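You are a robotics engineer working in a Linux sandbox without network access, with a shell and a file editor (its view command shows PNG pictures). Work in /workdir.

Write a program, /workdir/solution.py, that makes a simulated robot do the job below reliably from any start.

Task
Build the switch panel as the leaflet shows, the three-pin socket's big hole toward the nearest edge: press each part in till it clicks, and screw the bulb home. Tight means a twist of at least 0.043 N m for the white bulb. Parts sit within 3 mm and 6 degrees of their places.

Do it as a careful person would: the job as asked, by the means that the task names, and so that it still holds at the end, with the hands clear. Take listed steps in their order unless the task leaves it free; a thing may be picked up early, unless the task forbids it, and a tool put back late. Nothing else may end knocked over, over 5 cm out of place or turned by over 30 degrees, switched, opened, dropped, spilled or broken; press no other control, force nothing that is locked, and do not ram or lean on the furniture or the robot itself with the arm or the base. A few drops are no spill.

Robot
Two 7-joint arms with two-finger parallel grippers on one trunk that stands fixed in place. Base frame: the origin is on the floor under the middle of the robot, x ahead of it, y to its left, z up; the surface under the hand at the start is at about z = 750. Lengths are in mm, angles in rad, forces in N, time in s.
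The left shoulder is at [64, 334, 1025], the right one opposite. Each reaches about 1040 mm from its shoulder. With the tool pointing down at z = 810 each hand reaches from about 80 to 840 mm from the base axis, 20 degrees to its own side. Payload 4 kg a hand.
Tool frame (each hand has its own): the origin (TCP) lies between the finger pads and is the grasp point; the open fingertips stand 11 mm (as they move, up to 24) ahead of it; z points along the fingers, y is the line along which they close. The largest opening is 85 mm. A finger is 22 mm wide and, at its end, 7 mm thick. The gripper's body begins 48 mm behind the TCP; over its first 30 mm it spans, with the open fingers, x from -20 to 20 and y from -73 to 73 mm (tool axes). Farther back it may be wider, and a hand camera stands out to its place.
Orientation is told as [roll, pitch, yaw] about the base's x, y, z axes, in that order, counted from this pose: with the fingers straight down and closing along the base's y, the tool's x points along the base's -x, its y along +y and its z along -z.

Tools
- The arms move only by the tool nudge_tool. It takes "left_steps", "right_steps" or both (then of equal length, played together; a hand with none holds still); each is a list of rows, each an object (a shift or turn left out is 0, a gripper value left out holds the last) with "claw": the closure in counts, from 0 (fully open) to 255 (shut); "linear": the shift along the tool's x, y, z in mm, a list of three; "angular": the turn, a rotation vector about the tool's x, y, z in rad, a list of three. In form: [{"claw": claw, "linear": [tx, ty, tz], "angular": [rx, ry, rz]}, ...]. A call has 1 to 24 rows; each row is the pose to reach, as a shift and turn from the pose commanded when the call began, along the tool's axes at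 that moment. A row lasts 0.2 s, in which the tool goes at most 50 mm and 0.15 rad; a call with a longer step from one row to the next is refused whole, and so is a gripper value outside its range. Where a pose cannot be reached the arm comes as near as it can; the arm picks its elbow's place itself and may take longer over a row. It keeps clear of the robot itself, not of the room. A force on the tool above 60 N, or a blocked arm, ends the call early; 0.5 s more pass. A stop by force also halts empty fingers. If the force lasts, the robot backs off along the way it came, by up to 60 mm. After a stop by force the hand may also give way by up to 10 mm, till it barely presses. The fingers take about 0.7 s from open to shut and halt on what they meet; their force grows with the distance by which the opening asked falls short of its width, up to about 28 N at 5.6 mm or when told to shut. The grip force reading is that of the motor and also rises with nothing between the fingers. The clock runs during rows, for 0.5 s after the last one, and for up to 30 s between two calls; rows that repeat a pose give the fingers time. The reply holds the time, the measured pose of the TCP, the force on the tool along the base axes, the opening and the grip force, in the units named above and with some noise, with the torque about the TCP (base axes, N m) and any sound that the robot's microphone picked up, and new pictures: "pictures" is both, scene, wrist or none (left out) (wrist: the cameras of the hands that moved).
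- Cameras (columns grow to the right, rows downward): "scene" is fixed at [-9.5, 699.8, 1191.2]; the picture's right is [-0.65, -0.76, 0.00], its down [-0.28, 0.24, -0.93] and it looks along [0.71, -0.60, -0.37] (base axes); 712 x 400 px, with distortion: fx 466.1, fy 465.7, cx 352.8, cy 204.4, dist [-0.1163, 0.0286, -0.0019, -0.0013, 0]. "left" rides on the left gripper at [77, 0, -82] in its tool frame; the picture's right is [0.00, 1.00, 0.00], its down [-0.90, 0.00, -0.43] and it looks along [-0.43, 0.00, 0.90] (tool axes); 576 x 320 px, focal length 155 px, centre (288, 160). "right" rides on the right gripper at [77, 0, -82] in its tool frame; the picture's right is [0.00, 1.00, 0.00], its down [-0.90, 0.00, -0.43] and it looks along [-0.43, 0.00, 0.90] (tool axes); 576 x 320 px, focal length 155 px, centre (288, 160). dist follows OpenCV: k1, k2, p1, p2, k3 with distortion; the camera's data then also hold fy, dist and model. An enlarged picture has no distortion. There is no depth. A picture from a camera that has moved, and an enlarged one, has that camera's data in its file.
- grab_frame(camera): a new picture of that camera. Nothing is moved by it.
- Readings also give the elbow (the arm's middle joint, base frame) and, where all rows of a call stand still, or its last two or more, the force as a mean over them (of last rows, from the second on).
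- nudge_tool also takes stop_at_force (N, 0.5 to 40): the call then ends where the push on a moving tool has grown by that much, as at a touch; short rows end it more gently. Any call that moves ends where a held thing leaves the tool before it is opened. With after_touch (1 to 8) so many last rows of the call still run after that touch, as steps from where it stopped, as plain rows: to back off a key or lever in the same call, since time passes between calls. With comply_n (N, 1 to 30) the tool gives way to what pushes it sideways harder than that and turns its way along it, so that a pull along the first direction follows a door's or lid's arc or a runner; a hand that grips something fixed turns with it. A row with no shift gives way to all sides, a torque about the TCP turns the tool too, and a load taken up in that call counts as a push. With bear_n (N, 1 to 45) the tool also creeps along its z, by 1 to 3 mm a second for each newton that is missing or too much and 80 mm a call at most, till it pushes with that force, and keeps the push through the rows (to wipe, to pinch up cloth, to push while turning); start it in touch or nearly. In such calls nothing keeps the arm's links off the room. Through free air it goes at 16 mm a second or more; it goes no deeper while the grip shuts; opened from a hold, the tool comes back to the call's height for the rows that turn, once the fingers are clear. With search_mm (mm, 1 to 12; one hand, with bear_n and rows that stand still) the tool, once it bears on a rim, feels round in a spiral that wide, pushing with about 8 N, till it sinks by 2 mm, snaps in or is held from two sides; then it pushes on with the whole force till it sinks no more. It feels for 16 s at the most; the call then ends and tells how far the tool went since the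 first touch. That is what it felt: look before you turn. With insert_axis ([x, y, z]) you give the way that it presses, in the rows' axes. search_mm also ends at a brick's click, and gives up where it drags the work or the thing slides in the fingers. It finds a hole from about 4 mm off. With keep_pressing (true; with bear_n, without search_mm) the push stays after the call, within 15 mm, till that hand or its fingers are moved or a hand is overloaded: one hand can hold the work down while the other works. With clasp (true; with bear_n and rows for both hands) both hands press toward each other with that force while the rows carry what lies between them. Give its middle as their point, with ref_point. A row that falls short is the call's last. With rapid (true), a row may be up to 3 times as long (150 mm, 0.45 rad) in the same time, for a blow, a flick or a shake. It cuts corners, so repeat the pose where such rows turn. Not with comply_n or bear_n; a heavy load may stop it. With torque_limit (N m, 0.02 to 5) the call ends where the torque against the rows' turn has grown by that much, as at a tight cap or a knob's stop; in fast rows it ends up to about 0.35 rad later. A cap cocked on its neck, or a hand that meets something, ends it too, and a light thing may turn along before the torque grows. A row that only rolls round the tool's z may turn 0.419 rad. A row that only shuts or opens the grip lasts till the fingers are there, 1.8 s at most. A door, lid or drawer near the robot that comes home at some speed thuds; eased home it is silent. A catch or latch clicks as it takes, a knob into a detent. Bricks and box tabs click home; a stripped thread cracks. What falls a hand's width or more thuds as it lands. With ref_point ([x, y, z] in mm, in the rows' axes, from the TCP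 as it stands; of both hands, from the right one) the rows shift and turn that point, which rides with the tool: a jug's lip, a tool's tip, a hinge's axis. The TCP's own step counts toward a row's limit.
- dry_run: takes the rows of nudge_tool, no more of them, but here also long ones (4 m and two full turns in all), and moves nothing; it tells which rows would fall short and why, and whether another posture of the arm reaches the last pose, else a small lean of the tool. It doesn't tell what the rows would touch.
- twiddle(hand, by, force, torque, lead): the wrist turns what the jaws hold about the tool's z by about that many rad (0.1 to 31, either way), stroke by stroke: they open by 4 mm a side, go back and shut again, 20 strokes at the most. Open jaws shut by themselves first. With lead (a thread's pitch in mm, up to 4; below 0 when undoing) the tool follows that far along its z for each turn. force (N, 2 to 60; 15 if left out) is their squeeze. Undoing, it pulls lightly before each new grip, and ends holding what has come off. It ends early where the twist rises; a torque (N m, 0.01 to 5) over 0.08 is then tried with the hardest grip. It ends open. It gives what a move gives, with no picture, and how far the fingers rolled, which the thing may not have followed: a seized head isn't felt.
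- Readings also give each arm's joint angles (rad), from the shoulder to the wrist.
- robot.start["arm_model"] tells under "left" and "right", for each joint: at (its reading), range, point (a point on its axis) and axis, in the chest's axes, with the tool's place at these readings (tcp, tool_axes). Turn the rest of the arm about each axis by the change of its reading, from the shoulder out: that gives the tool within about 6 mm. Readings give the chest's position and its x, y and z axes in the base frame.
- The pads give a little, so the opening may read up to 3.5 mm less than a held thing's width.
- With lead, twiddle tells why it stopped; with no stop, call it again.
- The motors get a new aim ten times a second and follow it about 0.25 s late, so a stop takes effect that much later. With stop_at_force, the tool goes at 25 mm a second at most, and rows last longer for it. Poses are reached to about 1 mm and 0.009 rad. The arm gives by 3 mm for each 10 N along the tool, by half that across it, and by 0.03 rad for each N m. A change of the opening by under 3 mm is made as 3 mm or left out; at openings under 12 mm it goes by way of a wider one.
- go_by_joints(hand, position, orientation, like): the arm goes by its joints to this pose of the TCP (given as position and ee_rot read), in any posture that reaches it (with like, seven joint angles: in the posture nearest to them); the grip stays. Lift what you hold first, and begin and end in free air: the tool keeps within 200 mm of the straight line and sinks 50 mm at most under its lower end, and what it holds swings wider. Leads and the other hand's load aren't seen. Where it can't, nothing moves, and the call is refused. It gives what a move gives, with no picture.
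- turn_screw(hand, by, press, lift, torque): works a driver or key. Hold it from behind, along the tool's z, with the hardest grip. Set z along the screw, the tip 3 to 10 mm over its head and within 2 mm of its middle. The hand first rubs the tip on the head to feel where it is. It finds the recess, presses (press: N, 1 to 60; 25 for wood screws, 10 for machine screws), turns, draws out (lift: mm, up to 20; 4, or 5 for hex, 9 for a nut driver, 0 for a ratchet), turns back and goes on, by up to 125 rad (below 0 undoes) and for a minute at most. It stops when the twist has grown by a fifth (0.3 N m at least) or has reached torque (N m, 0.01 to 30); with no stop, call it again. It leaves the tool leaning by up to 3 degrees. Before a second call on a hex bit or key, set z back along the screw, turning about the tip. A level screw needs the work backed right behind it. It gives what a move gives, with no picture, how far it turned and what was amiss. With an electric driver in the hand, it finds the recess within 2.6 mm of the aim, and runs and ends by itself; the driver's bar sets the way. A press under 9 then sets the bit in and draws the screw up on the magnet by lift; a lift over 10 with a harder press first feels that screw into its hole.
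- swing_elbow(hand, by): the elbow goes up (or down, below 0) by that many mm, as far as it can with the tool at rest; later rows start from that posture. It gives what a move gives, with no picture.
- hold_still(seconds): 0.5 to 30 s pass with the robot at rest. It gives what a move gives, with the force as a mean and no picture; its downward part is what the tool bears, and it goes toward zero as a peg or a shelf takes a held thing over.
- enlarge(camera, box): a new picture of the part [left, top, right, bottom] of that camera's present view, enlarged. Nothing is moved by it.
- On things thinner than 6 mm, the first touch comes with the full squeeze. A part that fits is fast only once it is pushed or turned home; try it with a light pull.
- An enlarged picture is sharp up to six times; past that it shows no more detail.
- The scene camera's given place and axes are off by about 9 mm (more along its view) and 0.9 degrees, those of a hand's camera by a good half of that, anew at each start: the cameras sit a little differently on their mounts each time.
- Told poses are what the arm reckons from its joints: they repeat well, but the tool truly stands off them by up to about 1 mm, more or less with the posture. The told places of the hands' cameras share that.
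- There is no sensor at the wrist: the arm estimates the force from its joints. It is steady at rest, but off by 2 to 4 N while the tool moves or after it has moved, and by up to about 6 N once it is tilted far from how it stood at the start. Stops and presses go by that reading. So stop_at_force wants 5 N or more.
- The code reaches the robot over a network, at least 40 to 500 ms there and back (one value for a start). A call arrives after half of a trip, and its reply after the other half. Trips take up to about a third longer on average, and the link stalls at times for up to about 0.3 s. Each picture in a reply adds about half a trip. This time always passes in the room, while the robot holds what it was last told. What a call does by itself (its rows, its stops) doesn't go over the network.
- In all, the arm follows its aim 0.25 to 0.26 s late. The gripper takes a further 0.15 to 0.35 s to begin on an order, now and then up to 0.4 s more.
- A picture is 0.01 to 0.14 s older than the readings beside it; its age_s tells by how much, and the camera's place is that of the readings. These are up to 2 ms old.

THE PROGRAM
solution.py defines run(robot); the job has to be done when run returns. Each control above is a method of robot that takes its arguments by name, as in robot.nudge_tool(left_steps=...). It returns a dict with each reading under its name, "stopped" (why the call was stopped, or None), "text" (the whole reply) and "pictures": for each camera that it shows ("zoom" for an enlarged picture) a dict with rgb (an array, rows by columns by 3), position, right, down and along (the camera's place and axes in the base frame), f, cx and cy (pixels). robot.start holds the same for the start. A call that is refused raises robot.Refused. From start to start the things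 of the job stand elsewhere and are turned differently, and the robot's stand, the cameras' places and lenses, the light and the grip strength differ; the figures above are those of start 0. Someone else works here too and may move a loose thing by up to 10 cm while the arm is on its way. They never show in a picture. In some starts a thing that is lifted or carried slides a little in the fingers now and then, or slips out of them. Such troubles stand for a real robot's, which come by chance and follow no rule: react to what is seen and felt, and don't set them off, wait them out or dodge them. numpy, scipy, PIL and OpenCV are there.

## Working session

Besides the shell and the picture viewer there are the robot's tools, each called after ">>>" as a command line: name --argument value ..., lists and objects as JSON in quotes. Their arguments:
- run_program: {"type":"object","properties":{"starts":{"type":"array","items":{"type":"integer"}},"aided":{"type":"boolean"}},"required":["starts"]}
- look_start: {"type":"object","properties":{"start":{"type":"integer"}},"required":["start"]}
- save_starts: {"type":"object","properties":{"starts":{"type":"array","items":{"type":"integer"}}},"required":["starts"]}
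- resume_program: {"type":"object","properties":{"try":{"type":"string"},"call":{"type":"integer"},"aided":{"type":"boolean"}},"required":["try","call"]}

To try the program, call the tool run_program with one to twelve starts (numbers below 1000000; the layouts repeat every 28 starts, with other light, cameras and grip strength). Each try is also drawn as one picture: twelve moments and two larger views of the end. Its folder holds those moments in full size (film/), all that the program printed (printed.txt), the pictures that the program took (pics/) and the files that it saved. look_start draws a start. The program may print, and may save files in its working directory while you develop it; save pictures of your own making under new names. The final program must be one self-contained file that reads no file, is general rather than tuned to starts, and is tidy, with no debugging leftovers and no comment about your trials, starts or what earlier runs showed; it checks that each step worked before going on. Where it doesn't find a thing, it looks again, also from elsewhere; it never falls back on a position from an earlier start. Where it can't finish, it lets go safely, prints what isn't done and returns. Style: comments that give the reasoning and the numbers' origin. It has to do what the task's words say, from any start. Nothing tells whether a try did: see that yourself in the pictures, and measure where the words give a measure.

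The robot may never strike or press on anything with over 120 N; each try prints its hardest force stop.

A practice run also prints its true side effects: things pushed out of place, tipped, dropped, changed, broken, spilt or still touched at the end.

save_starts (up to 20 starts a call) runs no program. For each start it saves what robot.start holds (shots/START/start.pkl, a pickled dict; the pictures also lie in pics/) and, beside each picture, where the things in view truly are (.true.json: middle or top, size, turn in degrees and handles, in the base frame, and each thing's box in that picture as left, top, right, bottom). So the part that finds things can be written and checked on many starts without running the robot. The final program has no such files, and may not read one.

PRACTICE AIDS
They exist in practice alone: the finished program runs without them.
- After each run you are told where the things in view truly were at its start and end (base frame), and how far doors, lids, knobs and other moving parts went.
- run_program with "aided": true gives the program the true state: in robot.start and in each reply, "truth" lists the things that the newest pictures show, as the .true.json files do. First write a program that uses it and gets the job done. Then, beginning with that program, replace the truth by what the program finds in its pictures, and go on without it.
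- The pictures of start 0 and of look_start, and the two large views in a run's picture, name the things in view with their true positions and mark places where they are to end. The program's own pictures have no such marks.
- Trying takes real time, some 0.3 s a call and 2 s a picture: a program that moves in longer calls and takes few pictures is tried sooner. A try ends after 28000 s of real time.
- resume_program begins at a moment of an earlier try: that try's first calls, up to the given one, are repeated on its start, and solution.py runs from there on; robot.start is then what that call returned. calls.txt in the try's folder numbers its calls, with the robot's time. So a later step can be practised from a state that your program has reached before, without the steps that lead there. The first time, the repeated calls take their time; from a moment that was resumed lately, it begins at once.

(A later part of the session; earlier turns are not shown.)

```bash
cd /workdir; ls; ls src dev runs; wc -l src/*; ls runs/014_start13 | head -50
```

```text
dev
pics
runs
shots
solution.py
src
start0
view
dev:
alld.sh
base.py
d1.py
d2.py
d3.py
dbg.py
e1.py
e2.py
e3.py
e4.py
e5.py
found0.pkl
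found1.pkl
found10.pkl
found11.pkl
found12.pkl
found13.pkl
found14.pkl
found15.pkl
found16.pkl
found17.pkl
found18.pkl
found19.pkl
found2.pkl
found20.pkl
found21.pkl
found22.pkl
found23.pkl
found24.pkl
found25.pkl
found26.pkl
found27.pkl
found3.pkl
found4.pkl
found5.pkl
found6.pkl
found7.pkl
found8.pkl
found9.pkl
g1.py
g19.pkl
k.py
kin_old.py
lib.py
log19.pkl
log19b.pkl
m1.py
m2.py
m3.py
m4.py
meas.py
mk.sh
mont.py
mount19.pkl
p1.py
pal0.py
pm.py
r1.py
rect.py
room0.pkl
room1.pkl
room10.pkl
room11.pkl
room12.pkl
room13.pkl
room14.pkl
room15.pkl
room16.pkl
room17.pkl
room18.pkl
room19.pkl
room2.pkl
room20.pkl
room21.pkl
room22.pkl
room23.pkl
room24.pkl
room25.pkl
room26.pkl
room27.pkl
room3.pkl
room4.pkl
room5.pkl
room6.pkl
room7.pkl
room8.pkl
room9.pkl
show.py
summ.py
summ.txt
summ2.py
train.py
xb.py

runs:
003_start0
004_start0
005_start0
006_start19
007_start19
008_start19
010_start19
011_start0
011_start19
011_start27
011_start7
012_start1
012_start10
012_start11
012_start12
012_start13
012_start2
012_start3
012_start4
012_start5
012_start6
012_start8
012_start9
013_start14
013_start15
013_start16
013_start17
013_start18
013_start20
013_start21
013_start22
013_start23
013_start24
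013_start25
013_start26
014_start13

src:
10_geom.py
20_models.py
25_colours.py
30_vision.py
35_find.py
40_kin.py
45_room.py
50_arm.py
60_plan.py
70_job.py
  168 src/10_geom.py
  183 src/20_models.py
   33 src/25_colours.py
  228 src/30_vision.py
  185 src/35_find.py
   64 src/40_kin.py
  101 src/45_room.py
  111 src/50_arm.py
  126 src/60_plan.py
  273 src/70_job.py
 1472 total
calls.txt
f001.jpg
f002.jpg
f003.jpg
f004.jpg
f005.jpg
f006.jpg
f007.jpg
f008.jpg
f009.jpg
f010.jpg
f011.jpg
f012.jpg
f013.jpg
f014.jpg
f015.jpg
f016.jpg
f017.jpg
f018.jpg
f019.jpg
f020.jpg
f021.jpg
f022.jpg
f023.jpg
f024.jpg
f025.jpg
f026.jpg
f027.jpg
f028.jpg
f029.jpg
f030.jpg
f031.jpg
f032.jpg
f033.jpg
f034.jpg
f035.jpg
f036.jpg
f037.jpg
f038.jpg
f039.jpg
f040.jpg
f041.jpg
f042.jpg
f043.jpg
f044.jpg
f045.jpg
f046.jpg
f047.jpg
f048.jpg
f049.jpg
```

```bash
cd /workdir; cat src/10_geom.py src/20_models.py
```

```text
import re
from collections import namedtuple
from functools import lru_cache
from itertools import chain, product

import cv2
import numpy as np
from scipy import ndimage
from scipy.spatial import ConvexHull
from scipy.spatial.transform import Rotation

# ----------------------------------------------------------------------------------------------
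# Poses: 4 x 4 matrices, in mm
# ----------------------------------------------------------------------------------------------

X, Y, Z = np.eye(3)


def pose(place=(0, 0, 0), axes=None):
    T = np.eye(4)
    T[:3, 3] = place
    if axes is not None:
        T[:3, :3] = axes
    return T


def turn(vector):
    """The pose that turns by a rotation vector."""
    return pose(axes=cv2.Rodrigues(np.array(vector, float))[0])


def twist(six):
    """The pose made of a shift (first three) and a rotation vector (last three)."""
    return pose(six[:3]) @ turn(six[3:])


def untwist(T):
    return np.r_[T[:3, 3], Rotation.from_matrix(T[:3, :3]).as_rotvec()]


def inverse(T):
    out = np.zeros_like(T)
    out[..., :3, :3] = np.swapaxes(T[..., :3, :3], -1, -2)
    out[..., :3, 3] = -np.einsum("...ij,...j->...i", out[..., :3, :3], T[..., :3, 3])
    out[..., 3, 3] = 1
    return out


def apply(T, points):
    return np.asarray(points, float) @ T[:3, :3].T + T[:3, 3]


def shifted(T, by):
    """T moved by a vector of the base frame."""
    out = T.copy()
    out[..., :3, 3] += by
    return out


def unit(v):
    return v / np.maximum(np.linalg.norm(v, axis=-1, keepdims=True), 1e-9)


def angle_between(a, b):
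    return np.arccos(np.clip(np.sum(unit(a) * unit(b), axis=-1), -1, 1))


def gap(A, B):
    """Distance (mm) and angle (rad) between two poses."""
    six = untwist(inverse(A) @ B)
    return np.linalg.norm(six[:3]), np.linalg.norm(six[3:])


# ----------------------------------------------------------------------------------------------
# Shapes: every thing is a few convex solids, each of one colour
# ----------------------------------------------------------------------------------------------

class Solid:
    """The convex hull of some points. A mark is a film on a face: a hole or a screw head. Of a
    sunk mark (a cut-out) only the near rim is sharp, as one sees the lit wall under the far one."""

    def __init__(self, points, colour, mark=False, sunk=False):
        hull = ConvexHull(points)
        self.colour, self.mark, self.sunk = colour, mark, sunk
        self.points = hull.points[hull.vertices]
        self.low, self.high = self.points.min(0), self.points.max(0)
        self.centre = (self.low + self.high) / 2
        self.radius = np.linalg.norm(self.points - self.centre, axis=1).max()
        self.planes, face = np.unique(hull.equations.round(5) + 0.0, axis=0, return_inverse=True)
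        edges = np.array([(*np.delete(hull.simplices[i], k), face[i], face[j])
                          for i, others in enumerate(hull.neighbors)
                          for k, j in enumerate(others) if i < j and face[i] != face[j]])
        self.ends, self.sides = hull.points[edges[:, :2]], edges[:, 2:]

    def depth(self, origin, rays):
        """How far each unit ray goes from origin till it meets the solid (inf if it misses)."""
        out = np.full(len(rays), np.inf)
        to_centre = self.centre - origin
        near = np.flatnonzero(to_centre @ to_centre - (rays @ to_centre) ** 2 <= self.radius ** 2)
        if len(near):
            slope = rays[near] @ self.planes[:, :3].T
            slope[slope == 0] = 1e-12
            t = -(self.planes[:, :3] @ origin + self.planes[:, 3]) / slope
            enter = np.where(slope < 0, t, -np.inf).max(1)
            hit = (enter < np.where(slope > 0, t, np.inf).min(1)) & (enter > 0)
            out[near[hit]] = enter[hit]
        return out

    def outline(self, eye):
        """The edges that bound the solid as seen from eye."""
        facing = self.planes[:, :3] @ eye + self.planes[:, 3] > 0
        ends = self.ends[facing[self.sides[:, 0]] != facing[self.sides[:, 1]]]
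        if self.sunk:
            middle = ends.mean(1)
            ends = ends[np.sum((middle - self.centre)[:, :2] * (eye - middle)[:, :2], axis=1) > 0]
        return ends


def oblong(width, length, radius=0.0, at=(0, 0)):
    """The outline of a rectangle with round corners; a circle if the radius is half of both."""
    steps = 1 if radius <= 0 else 4 if radius < 4 else 7 if radius < 12 else 11
    a = np.linspace(0, np.pi / 2, steps)
    corner = np.c_[width / 2 - radius * (1 - np.cos(a)), length / 2 - radius * (1 - np.sin(a))]
    return np.concatenate([corner * s for s in ((1, 1), (-1, 1), (-1, -1), (1, -1))]) + at


def ring(outline, z):
    return np.c_[outline, np.full(len(outline), z)]


def slab(colour, width, length, z0, z1, radius=0.0, bevel=(0, 0), at=(0, 0), **kind):
    """An upright prism with round corners whose lower and upper rims are bevelled."""
    levels = ((z0, bevel[0]), (z0 + bevel[0], 0), (z1 - bevel[1], 0), (z1, bevel[1]))
    return Solid(np.concatenate([ring(oblong(width - 2 * b, length - 2 * b, max(radius - b, 0), at), z)
                                 for z, b in levels]), colour, **kind)


def rod(colour, diameter, z0, z1, bevel=(0, 0), at=(0, 0), **kind):
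    return slab(colour, diameter, diameter, z0, z1, diameter / 2, bevel, at, **kind)


def lathe(colour, profile, at=(0, 0)):
    """A solid of revolution from (z, diameter) pairs."""
    return Solid(np.concatenate([ring(oblong(d, d, d / 2, at), z) for z, d in profile]), colour)


def spot(colour, diameter, z, at=(0, 0)):
    return rod(colour, diameter, z, z + 0.05, at=at, mark=True)


def cut_out(width, length, z, at):
    return slab("dark", width, length, z, z + 0.05, at=at, mark=True, sunk=True)


def cast(scene, eye, rays):
    """For rays from eye into a scene of (solids, pose) pairs: the depth of the first hit, the number
    of the pair that is hit there (-1 if none) and the number of its colour."""
    depth = np.full(len(rays), np.inf)
    body, colour = np.full(len(rays), -1), np.full(len(rays), -1)
    for number, (solids, T) in enumerate(scene):
        origin, local = apply(inverse(T), eye), rays @ T[:3, :3]
        for solid in solids:
            d = solid.depth(origin, local)
            nearer = d < depth
            if nearer.any():
                depth[nearer], body[nearer], colour[nearer] = d[nearer], number, COLOURS.index(solid.colour)
    return depth, body, colour


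# ----------------------------------------------------------------------------------------------
# The kit and the gripper. All sizes were measured in the hand cameras' pictures.
# ----------------------------------------------------------------------------------------------

PAD = 11.0          # half a finger's width
TABLE = 750.0       # the level of the top, as the task tells it
PANEL_HEIGHT = 42.0


def tip(opening):
    """How far the fingertips stand ahead of the TCP: they swing on links 57.5 mm long."""
    return np.sqrt(57.5 ** 2 - (opening / 2 - 5.7) ** 2) - 33


def claw(opening):
    """The closure in counts that gives this opening."""
    return int(np.interp(opening, [0, 28.1, 58.1, 85.2], [228, 170, 80, 0]))


def gripper_boxes(opening):
    """Boxes (low corner, high corner) round the hand's front and round its back, in the tool's frame."""
    half, t = opening / 2, tip(opening)
    finger = [((-PAD, half, t - 38), (PAD, half + 7.5, t)), ((-PAD, half, t - 45), (PAD, half + 14, t - 8))]
    links = [((-15, half, t - 62), (15, half + 34, t - 44)), ((-20, 15, -100), (20, 75, -52))]
    finger, links = ([box for low, high in boxes for box in (
        (low, high), ((low[0], -high[1], low[2]), (high[0], -low[1], high[2])))] for boxes in (finger, links))
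    palm, wrist = ((-20, -40, -100), (20, 40, -48)), ((-38, -38, -340), (38, 38, -97))
    fittings = [((62, -15, -122), (92, 15, -85)), ((-58, -15, -128), (-36, 15, -83)), ((35, -46, -176), (79, 46, -137))]
    return np.array(finger + links + [palm], float), np.array([wrist] + fittings, float)


def box_points(low, high, spacing):
    """Points on a box's faces."""
    grid = np.stack(np.meshgrid(*(np.linspace(a, b, 1 + int(np.ceil((b - a) / spacing))) for a, b in zip(low, high))), -1)
    return grid[np.any((grid == low) | (grid == high), axis=-1)]


@lru_cache(None)
def gripper_points(opening):
    """Points on the front of the hand, close together, and on its back, farther apart."""
    return [np.concatenate([box_points(*box, spacing) for box in boxes]).astype(np.float32)
            for boxes, spacing in zip(gripper_boxes(opening), (13, 27))]


@lru_cache(None)
def gripper_solids(opening):
    """The parts of the hand that its own camera sees: fingers, links and palm."""
    return [Solid(box_points(low - 0.5, high + 0.5, 200), "dark") for low, high in gripper_boxes(opening)[0]]


def grips(centre, closing, width, depths, leans, floor=-np.inf, cost=0.0):
    """Ways to hold a part at centre with the fingers closing along one direction: the tool leans about
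    that line (degrees from the part's -z, or from its -x), with the camera on either side, and the tips
    reach some depths past the centre. No finger may go under the part's level floor."""
    closing = np.array(closing, float)
    for lean, depth, side in product(np.radians(leans), depths, (1, -1)):
        along = apply(turn(closing * lean), -X if closing[2] else -Z)
        axes = np.array([np.cross(side * closing, along), side * closing, along]).T
        if centre[2] + depth * along[2] - PAD * abs(axes[2, 0]) >= floor:
            yield Grip(pose(centre + along * (depth - tip(width)), axes), np.array(centre, float), width,
                       cost + 0.08 * (max(depths) - depth))


def round_grips(z, width, depths, leans, floor=-np.inf, cost=0.0, turns=range(0, 180, 15)):
    for a in np.radians(turns):
        yield from grips((0, 0, z), (-np.sin(a), np.cos(a), 0), width, depths, leans, floor, cost)


def resting(solids, up):
    """The pose of a part on a top at level 0, with this direction of it upward."""
    axis = np.cross(up, Z) if up[0] or up[1] else Y
    T = turn(unit(axis) * angle_between(np.array(up, float), Z))
    points = apply(T, np.concatenate([solid.points for solid in solids]))
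    return shifted(T, -np.r_[(points.min(0) + points.max(0))[:2] / 2, points[:, 2].min()])


Grip = namedtuple("Grip", "pose centre width cost askew", defaults=[False])


class Kind:
    """A kind of part. Its origin is the middle of the face that it is seated on, with z out of the panel
    and y along its length. It looks the same after 1 / turns of a turn, and goes depth mm into its place.
    It can be set down with one of the directions steady upward, and may also have fallen on one of other.
    presses are (level, direction, opening) for the fingertips that push it home."""

    def __init__(self, name, solids, turns, depth, steady, other, holds, presses):
        self.name, self.solids, self.turns, self.depth = name, solids, turns, depth
        self.colour = solids[0].colour
        self.points = np.concatenate([solid.points for solid in solids])
        self.middle = (self.points.min(0) + self.points.max(0)) / 2
        self.steady = [resting(solids, up) for up in steady]
        self.rests = self.steady + [resting(solids, up) for up in other]
        self.grips = list(chain(*holds))
        # A leaning finger presses with its corner, so that is what goes over the part's middle.
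        self.presses = [g._replace(pose=shifted(g.pose, np.sign(round(g.pose[2, 0], 3)) * PAD * g.pose[:3, 0]))
                        for level, direction, opening in presses
                        for g in grips((0, 0, level), direction, opening, [0], range(-50, 51, 10))]


ANY, FROM_ABOVE, ACROSS = range(0, 360, 10), range(-40, 41, 10), (*range(-40, 41, 10), *range(140, 221, 10))


def module(name, colour, width, body, fittings, turns=2, top=8.0):
    """A plate 57 mm long with two screws, on a dark body that snaps into the panel. On its side it rests
    on the plate's edge and the body's."""
    solids = [slab(colour, width, 57, 0, 8, 2.7, (0.8, 0.8)), slab("dark", *body, -16, 0, 1, (2, 0)),
              *(spot("dark", 4.5, 8.2, (0, y)) for y in (-23.5, 23.5)), *fittings]
    side, end = (1, 0, (width - body[0]) / 28), (0, 1, (57 - body[1]) / 28)
    holds = [grips((0, 0, 4), Y, 57, (3.2, 6), ANY), grips((0, 0, 4), X, width, (1, 3.2, 6), ANY, cost=0.1)]
    presses = [(8, Y, 36), (top, X, 0) if width < 45 else (8, X, 24)]
    if width < 45:
        holds.append(grips((0, 0, top / 2 - 8), Z, top + 16, [3], ACROSS, cost=0.6))
    ends = [end] if turns == 2 else [end, (0, -1, end[2]), (-1, 0, side[2])]
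    return Kind(name, solids, turns, 16, [Z, side], [-Z, *ends], holds, presses)


def pin(diameter, at):
    return lathe("brass", [(-13, 0.3 * diameter), (-13 + 0.15 * diameter, 0.72 * diameter),
                           (-13 + diameter / 2, diameter), (0, diameter)], at)


def black_body():
    def rim(z, inset):
        half = np.array([(8, 20), (18, -2), (18, -13), (13, -18)]) - inset * np.array([(.7, 1), (1, .2), (1, -.4), (.4, -1)])
        return ring(np.r_[half, half * (-1, 1)], z)
    return Solid(np.r_[rim(0, 1.2), rim(1.2, 0), rim(18.5, 0), rim(21, 2.5)], "dark")


SMALL_PINS, BIG_PIN = ((-9.5, -8), (9.5, -8)), (0, 11)
SWITCH = module("white switch", "white", 24, (18.5, 35.4), [slab("white", 14, 25, 8, 13.8)], top=13.5)
LAMP = module("red indicator", "red", 24, (18.5, 35.4), [slab("red", 16, 27, 8, 13, 2, (0, 1))], top=13)
TWO_PIN = module("two-pin socket", "beige", 24, (18.5, 35.4), [spot("dark", 5.7, 8, (0, y)) for y in (-9.5, 9.5)])
THREE_PIN = module("three-pin socket", "beige", 40, (33.8, 39.8),
                   [spot("dark", 7.6, 8, BIG_PIN), *(spot("dark", 5.6, 8, at) for at in SMALL_PINS)], turns=1)
REGULATOR = module("fan regulator", "grey", 48, (39.7, 39.7), [rod("steel", 5.6, 8, 19, (0, 1))])
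FUSE = Kind("fuse", [slab("white", 24, 60, 0, 9, 3, (1.6, 1.6)), slab("white", 16.5, 38, 9, 23, 4.4, (1.7, 1.7)),
                     *(slab("brass", 15, 4.3, -11, 0, 0, (1.4, 0), (0, y)) for y in (-20, 20))],
            2, 11, [Z, X], [-Z, (1, 0, -0.27)],
            [grips((0, 0, 4.5), Y, 60, (3.5, 6), ANY), grips((0, 0, 17), X, 16.5, (2, 5), FROM_ABOVE, 10, 0.2),
             grips((0, 0, 11.5), Z, 23, [3], ACROSS, cost=0.8)], [(23, X, 0), (23, Y, 0)])
HOLDER = Kind("batten holder", [rod("brown", 54, 0, 9, (1, 1)), slab("dark", 29.2, 29.2, -16, 0, 1, (2, 0)),
                                rod("brown", 38, 9, 28, (0, 1)), spot("dark", 29, 28)],
              4, 16, [Z], [-Z, (1, 0, -0.42), (1, 0, 0.8)],
              [round_grips(19, 38, (2, 6), FROM_ABOVE, 10), round_grips(4.5, 54, [5], range(50, 311, 20), cost=0.5)],
              [(28, X, 25), (28, Y, 25)])
KNOB = Kind("blue knob", [rod("blue", 28, 0, 17, (0.3, 2.3)), spot("dark", 6.5, -0.05)], 24, 9, [Z, X], [-Z],
            [round_grips(8, 28, [3], FROM_ABOVE), round_grips(8, 28, [3], range(50, 311, 20), turns=[0, 90])],
            [(17, X, 0), (17, Y, 0)])
GREEN_PLUG = Kind("green plug", [slab("green", 18, 36, 0, 22, 9, (2.6, 2.6)), pin(4.9, (0, -9.5)), pin(4.9, (0, 9.5))],
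                  2, 13, [X], [Z, -Z],
                  [grips((0, 0, 11), Y, 36, (2, 5), ANY), grips((0, 0, 11), X, 18, [5], ANY),
                   round_grips(11, 35, [2], ACROSS + tuple(range(50, 140, 10)) + tuple(range(230, 320, 10)),
                               cost=0.6, turns=[-18, 18])], [(22, X, 0), (22, Y, 0)])
BLACK_PLUG = Kind("black plug", [black_body(), spot("white", 5, 21.2), pin(7, BIG_PIN), *(pin(4.9, at) for at in SMALL_PINS)],
                  1, 13, [Z, Y], [-Z, X, -X, (0.91, -0.41, 0), (-0.91, -0.41, 0)],
                  [grips((0, 1, 11), Y, 38, [5], ANY), grips((0, -5, 11), X, 36, [5], ANY, cost=0.1)],
                  [(21, X, 0), (21, Y, 0)])
BULB_MIDDLE = 51.0   # from the tip of its cap to the middle of its ball
BULB = Kind("bulb", [lathe("white", [(20.7, 25.7)] + [(BULB_MIDDLE + 22.5 * np.sin(a), 45 * np.cos(a))
                                                      for a in np.radians(np.arange(-30, 90, 10))]),
                     lathe("steel", [(0, 14), (3, 25.6), (20.7, 25.6)])],
            24, 10, [(1, 0, 0.21)], [], [round_grips(BULB_MIDDLE, 45, [9], ANY), grips((0, 0, 12), Y, 25.6, [5], range(50, 140, 10), cost=1.0),
             *(grips((0, 0, BULB_MIDDLE), (0, np.cos(a), np.sin(a)), 45, [9], ANY, cost=0.6) for a in (-.7, -.35, .35, .7))], [])

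# The leaflet's steps in their order: each part with its place in the panel's frame, whose origin is the
# middle of the top. The big hole of the three-pin socket is its +y, toward the near long edge.
UPPER_ROW, LOWER_ROW = 42, -46
STEPS = [[(FUSE, (x, UPPER_ROW, 13)) for x in (-146, -104, -62)],
         [(THREE_PIN, (-10, UPPER_ROW, 0))],
         [(HOLDER, (126, UPPER_ROW, 0)), (REGULATOR, (52, UPPER_ROW, 0))],
         [(SWITCH, (x, LOWER_ROW, 0)) for x in range(-145, 56, 40)],
         [(TWO_PIN, (140, LOWER_ROW, 0)), (LAMP, (95, LOWER_ROW, 0))],
         [(KNOB, (52, UPPER_ROW, 9))],
         [(GREEN_PLUG, (140, LOWER_ROW, 8)), (BLACK_PLUG, (-10, UPPER_ROW, 8))],
         [(BULB, (126, UPPER_ROW, 18))]]
KIT = [kind for step in STEPS for kind, _ in step]
CUT_OUTS = {SWITCH: (19.4, 36.2), LAMP: (19.4, 36.2), TWO_PIN: (19.4, 36.2), THREE_PIN: (34.6, 40.6),
            REGULATOR: (40.5, 40.5), HOLDER: (30, 30)}
PANEL = [slab("olive", 340, 180, -7, 0, 1), slab("brown", 340, 180, -PANEL_HEIGHT, -7, 1),
         *(cut_out(*CUT_OUTS[kind], 0, at[:2]) for kind, at in chain(*STEPS) if kind in CUT_OUTS),
         *(slab("white", 27.8, 65.8, 0, 13, 3, (0, 1), at[:2]) for _, at in STEPS[0]),
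         *(slab("dark", 16.1, 5.2, 13, 13.05, at=(at[0], at[1] + y), mark=True) for _, at in STEPS[0] for y in (-20, 20))]
```

```bash
cd /workdir; cat src/70_job.py
```

```text
# ----------------------------------------------------------------------------------------------
# The job
# ----------------------------------------------------------------------------------------------

SHUT = 255
# Each hand looks the table over from four standpoints on its side: x, y, the lean that the reach asks for,
# and the x of the middles of two close pictures. The first is where it parks.
STATIONS = [(360, 480, 0.17, (370, 560)), (685, 400, 0.42, (720, 880)), (685, 60, 0.42, (720, 880)), (370, 60, 0.17, (370, 560))]


class Job:
    def __init__(self, robot):
        self.robot = robot
        self.arms = [Arm(robot, "left"), Arm(robot, "right")]
        self.todo = list(chain(*STEPS))
        self.panel, self.top, self.clutter = None, None, TABLE + 60
        self.seated, self.loose = [], []   # (kind, pose in the panel's frame), and Parts

    def fixed(self):
        if self.panel is None:
            return []
        return [(PANEL, self.panel)] + [(kind.solids, self.panel @ T) for kind, T in self.seated]

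    def things(self, without=None):
        return self.fixed() + [(part.kind.solids, part.pose) for part in self.loose if part is not without]

    def heights(self, without=None):
        return Heights(self.things(without), self.clutter)

    def clicks(self):
        return sum(arm.clicks for arm in self.arms)

    def go(self, arm, goal, closure=None, without=None, load=None):
        """Move an arm while the other is out of the way."""
        heights = self.heights(without)
        for other in self.arms:
            if other is not arm:
                other.park(heights)
        arm.travel(goal, heights, closure, load)

    # ---- Looking -----------------------------------------------------------------------------

    def survey(self):
        """Find the panel, the loose parts and the clutter."""
        wide, close = [], []
        for arm in sorted(self.arms, key=Arm.parked):
            for x, y, lean, middles in STATIONS[::-1]:
                self.go(arm, leaning((x, y * arm.side, 1070), (lean, 0)), 0)
                wide.append((arm, arm.look((x, y * arm.side, TABLE), 1000)))
                close += [(arm, arm.look((middle, min(y, 370) * arm.side, TABLE), 330)) for middle in middles]
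        views = [view for _, view in wide + close]
        first = self.panel is None
        panel = find_panel(views, self.seated)
        if panel is None:
            raise Trouble("the panel isn't to be seen")
        self.panel = panel
        if first:
            self.calibrate(wide + close)
        else:
            self.panel, _ = fit(best_views(views, panel[:3, 3]), PANEL, panel, self.fixed()[1:], (5, 5, 0.01, 1e-4, 1e-4, 0.03))
        wood, self.top = find_table(views)
        leaflets = find_leaflets(wood, self.top, self.panel)
        allowed = self.top & (leaflets == 0) & (np.abs(GROUND[..., 1]) < 640)
        found = find_parts([view for _, view in close], [kind for kind, _ in self.todo], self.fixed(), allowed)
        self.loose = [Part(kind, T) for kind, T, _ in found]
        self.clutter = find_clutter(views, self.things(), self.top, leaflets)

    def calibrate(self, views):
        """Close views of the panel with the hand turned far to either side tell a camera's shift on its
        mount from the panel's place."""
        middle, views = self.panel[:3, 3], list(views)
        for arm in self.arms:
            for yaw in (np.pi - 1.2, np.pi + 1.2):
                tool = leaning((0, 0, 0), 0.3 * unit((middle - arm.kinematics.shoulder)[:2]), yaw)
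                self.go(arm, shifted(tool, middle - apply(tool @ arm.lens, 230 * Z)))
                views.append((arm, arm.look(middle, 320)))
        self.panel, mounts = calibrate([[view for owner, view in views if owner is arm] for arm in self.arms], self.panel)
        for arm, mount in zip(self.arms, mounts):
            arm.mount = mount

    def see_part(self, arm, part, loose=1.0):
        """Correct a part's pose from a close look. loose scales how far off it may be."""
        view = arm.look(apply(part.pose, part.kind.middle), 110)
        spin = 0.01 if part.kind is HOLDER else 0.12 * loose
        T, quality = fit([view], part.kind.solids, part.pose, self.things(part),
                         (4 * loose, 4 * loose, 0.7, 0.02, 0.02, spin), reach=4 * loose)
        if quality < 0.4:
            raise Trouble(f"the {part.kind.name} isn't where it was seen")
        part.pose = T

    def see_square(self, part):
        """The holder's square body stands under its round flange, so its turn shows only in a low view:
        from 60 degrees off the vertical, 9 of its 16 mm are in sight."""
        middle, heights = part.pose[:3, 3] * (1, 1, 0) + (TABLE + 6) * Z, self.heights(part)
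        tool = leaning((0, 0, 0), (0.6, 0), 0)
        tool = shifted(tool, -apply(tool @ self.arms[0].lens, 215 * Z))
        poses = [pose(middle) @ turn(Z * k * np.pi / 12) for k in range(24)]
        sight = np.linspace(0.15, 1, 40)[:, None] * apply(tool @ self.arms[0].lens, 0 * Z)
        hidden = heights.over(heights.wide, np.array(poses), sight) < 0
        arm, tool, _ = best_hold(self.arms, [Grip(tool, None, 85, 0)], poses, self.heights(), 0, 5 * hidden[:, None])
        self.go(arm, tool, 0)
        self.see_part(arm, part)
        view = arm.look(part.pose[:3, 3], 65)
        fits = [fit([view], HOLDER.solids[1:2], part.pose @ turn(Z * k * np.pi / 12), [(HOLDER.solids[:1], part.pose)],
                    (0.4, 0.4, 0.4, 0.005, 0.005, 0.2), reach=2) for k in range(6)]
        T, _ = max(fits, key=lambda f: f[1])
        part.pose = pose(part.pose[:3, 3], T[:3, :3])
        part.squared = True

    def see_held(self, arm, kind, held):
        """The pose of a part in the tool's frame. It may slide along the pads and turn between them."""
        view = arm.look(apply(arm.pose @ held, kind.middle), 95)
        T, quality = fit([view], kind.solids, arm.pose @ held, self.fixed(), (2.5, 1, 2.5, 0.02, 0.1, 0.02), arm.pose[:3, :3], 4)
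        if quality < 0.3:
            raise Trouble(f"the {kind.name} doesn't sit in the fingers as it should")
        return inverse(arm.pose) @ T

    def see_panel(self, arm, near, others):
        """The panel's pose as this camera sees it from here. What error the camera has is then the same for
        the panel and for the part in the hand."""
        view = arm.look(near, 190)
        T, quality = fit([view], PANEL, self.panel, self.fixed()[1:] + others, (3, 3, 1.5, 0.006, 0.006, 0.015), reach=4, count=500)
        if quality < 0.4:
            raise Trouble("the panel isn't where it was seen")
        return T

    # ---- Handling ----------------------------------------------------------------------------

    def check_held(self, arm, kind, grip):
        if not -(12 if grip.askew else 4.5) < arm.opening - grip.width < (8 if grip.askew else 3):
            raise Trouble(f"the {kind.name} isn't in the fingers")

    def take(self, move, slack):
        """Take a part up. Gives its pose in the tool's frame."""
        arm, part, grip = move.arm, move.part, move.grip
        self.go(arm, shifted(part.pose @ grip.pose, HOVER * Z), claw(grip.width + slack))
        self.see_part(arm, part, part.loose)
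        tool = part.pose @ grip.pose
        arm.line(shifted(tool, 28 * Z), 20)
        if arm.line(tool, 5, stop_at_force=9) and arm.pose[2, 3] > tool[2, 3] + 2.5:
            raise Trouble(f"the fingers met something over the {part.kind.name}")
        # The glass gets some 18 N, the rest the whole grip.
        arm.grip(claw(grip.width - 4) if part.kind is BULB else SHUT)
        self.check_held(arm, part.kind, grip)
        held = inverse(arm.pose) @ part.pose
        held[1, 3] -= apply(held, grip.centre)[1]   # the fingers bring it to their middle
        arm.line(shifted(arm.pose, 30 * Z), 12)
        self.check_held(arm, part.kind, grip)
        return held

    def let_go(self, arm, slack, rise=HOVER):
        arm.grip(claw(arm.opening + slack))
        arm.line(shifted(arm.pose, rise * Z), 15)

    def set_down(self, move, held, goal, slack):
        arm, part = move.arm, move.part
        self.go(arm, shifted(goal @ inverse(held), 35 * Z), without=part, load=apply(held, part.kind.points))
        self.check_held(arm, part.kind, move.grip)
        if not move.grip.askew:
            held = self.see_held(arm, part.kind, held)
        tool = goal @ inverse(held)
        arm.line(shifted(tool, 8 * Z), 14)
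        arm.line(shifted(tool, -2 * Z), 3, stop_at_force=6)
        part.pose, part.loose = shifted(goal, (arm.pose - tool)[:3, 3] * (1, 1, 0)), 3.0 if move.grip.askew else 1.3
        self.let_go(arm, slack)

    def insert(self, move, held):
        """Bring a part over its seat and into it, as far as the hand has room. Gives the seat's pose."""
        arm, kind = move.arm, move.part.kind
        seat = inverse(self.panel) @ move.goal
        self.go(arm, shifted(move.goal @ inverse(held), (kind.depth + 35) * Z), without=move.part, load=apply(held, kind.points))
        for attempt in range(3):
            self.check_held(arm, kind, move.grip)
            held = self.see_held(arm, kind, held)
            goal = self.see_panel(arm, (self.panel @ seat)[:3, 3], [(kind.solids, arm.pose @ held)]) @ seat
            tool, up = goal @ inverse(held), goal[:3, 2]
            arm.line(shifted(tool, (kind.depth + 5) * up), 12)
            arm.settle(shifted(tool, (kind.depth + 3) * up))
            # A part that stands on the rim is pushed no harder than the arm's give makes of these few mm.
            arm.line(shifted(tool, (max(kind.depth - 8, move.short - 1)) * up), 3, stop_at_force=14)
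            if (arm.pose - tool)[:3, 3] @ up < kind.depth - 2.5:
                break
            arm.line(shifted(tool, (kind.depth + 35) * up), 15)
        else:
            raise Trouble(f"the {kind.name} doesn't go into its place")
        if kind.presses and not move.short:
            arm.line(shifted(arm.pose, -(kind.depth + 12) * up), 4, stop_at_force=24)
        else:
            arm.line(shifted(arm.pose, (move.short - 2 - (arm.pose - tool)[:3, 3] @ up) * up), 3, stop_at_force=7)
        self.let_go(arm, 10)
        return seat

    def press(self, kind, seat):
        """Push a part home with the fingertips."""
        arm, tool, grip = best_hold(self.arms, kind.presses, seats(kind, self.panel @ seat), self.heights(), 0)
        self.seated.append((kind, shifted(seat, kind.depth * Z)))
        try:
            self.go(arm, shifted(tool, 45 * Z), claw(grip.width))
        finally:
            self.seated.pop()
        panel = self.see_panel(arm, (self.panel @ seat)[:3, 3], [(kind.solids, self.panel @ seat)])
        tool = panel @ inverse(self.panel) @ tool
        arm.line(shifted(tool, (kind.depth + 2) * Z), 15)
        arm.line(shifted(tool, -22 * Z), 5, stop_at_force=30)
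        arm.line(shifted(tool, 50 * Z), 15)
        return arm

    def is_home(self, arm, kind, seat):
        """Whether a part is seen within 2 mm of its seat."""
        goal = self.see_panel(arm, (self.panel @ seat)[:3, 3], [(kind.solids, self.panel @ seat)]) @ seat
        view = arm.look(apply(goal, kind.middle), 100)
        T, quality = fit([view], kind.solids, goal, self.fixed(), (0.5, 0.5, 4, 0.03, 0.03, 0.01), reach=4)
        return quality > 0.4 and gap(T, goal)[0] < 2.0

    def screw(self, seat):
        """Turn the bulb in by its ball till it is tight."""
        upright = [grip for grip in BULB.grips if not grip.cost and grip.pose[2, 2] < -0.8]
        arm, tool, grip = best_hold(self.arms, upright, [self.panel @ seat], self.heights(), 14,
                                    [[3 * (1 + grip.pose[2, 2]) for grip in upright]])
        bulb = Part(BULB, self.panel @ seat)
        self.loose.append(bulb)
        self.go(arm, shifted(tool, HOVER * Z), claw(grip.width + 20))
        view = arm.look(apply(bulb.pose, BULB_MIDDLE * Z), 100)
        T, quality = fit([view], BULB.solids, bulb.pose, self.fixed(), (0.7, 0.7, 3, 0.15, 0.15, 0.01), reach=6)
        tool = shifted(tool, apply(T, BULB_MIDDLE * Z) - apply(bulb.pose, BULB_MIDDLE * Z))
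        arm.line(shifted(tool, 25 * Z), 15)
        arm.line(tool, 5, stop_at_force=8)
        for _ in range(4):
            arm.read(self.robot.twiddle(hand=arm.name, by=25, force=15, torque=0.065, lead=3.6))
            if "tight" in arm.text or "rose" in arm.text or "torque" in arm.text.split("\n")[0]:
                break
        self.let_go(arm, 20)
        self.loose.remove(bulb)

    # ---- The steps ---------------------------------------------------------------------------

    def next_move(self):
        kind = self.todo[0][0]
        parts = [part for part in self.loose if part.kind is kind]
        if not parts:
            raise Trouble(f"no {kind.name} is to be seen")
        if kind is HOLDER and parts[0].pose[2, 2] > 0.95 and not parts[0].squared:
            self.see_square(parts[0])
        places = [place for place in self.todo if place[0] is kind]
        for slack in (16, 8):
            move = plan(self.arms, parts, places, self.panel, self.heights, self.top, slack)
            if np.isfinite(move.cost):
                return move, slack
        return plan_rough(self.arms, parts[0], self.heights(parts[0]), self.top), 10

    def advance(self):
        """Make one move, and finish the part's step if that brings it to its place."""
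        move, slack = self.next_move()
        arm, kind, source = move.arm, move.part.kind, move.part.pose
        held = self.take(move, slack)
        if move.place is None:
            return self.set_down(move, held, move.goal, slack)
        clicks = self.clicks()
        seat = self.insert(move, held)
        self.loose.remove(move.part)
        if kind is BULB:
            self.screw(seat)
        else:
            for attempt in range(4):
                if (self.clicks() > clicks or attempt) and self.is_home(arm, kind, seat):
                    break
                arm = self.press(kind, seat)
            else:
                raise Trouble(f"the {kind.name} isn't home")
        self.seated.append((kind, seat))
        self.todo.remove(move.place)
```

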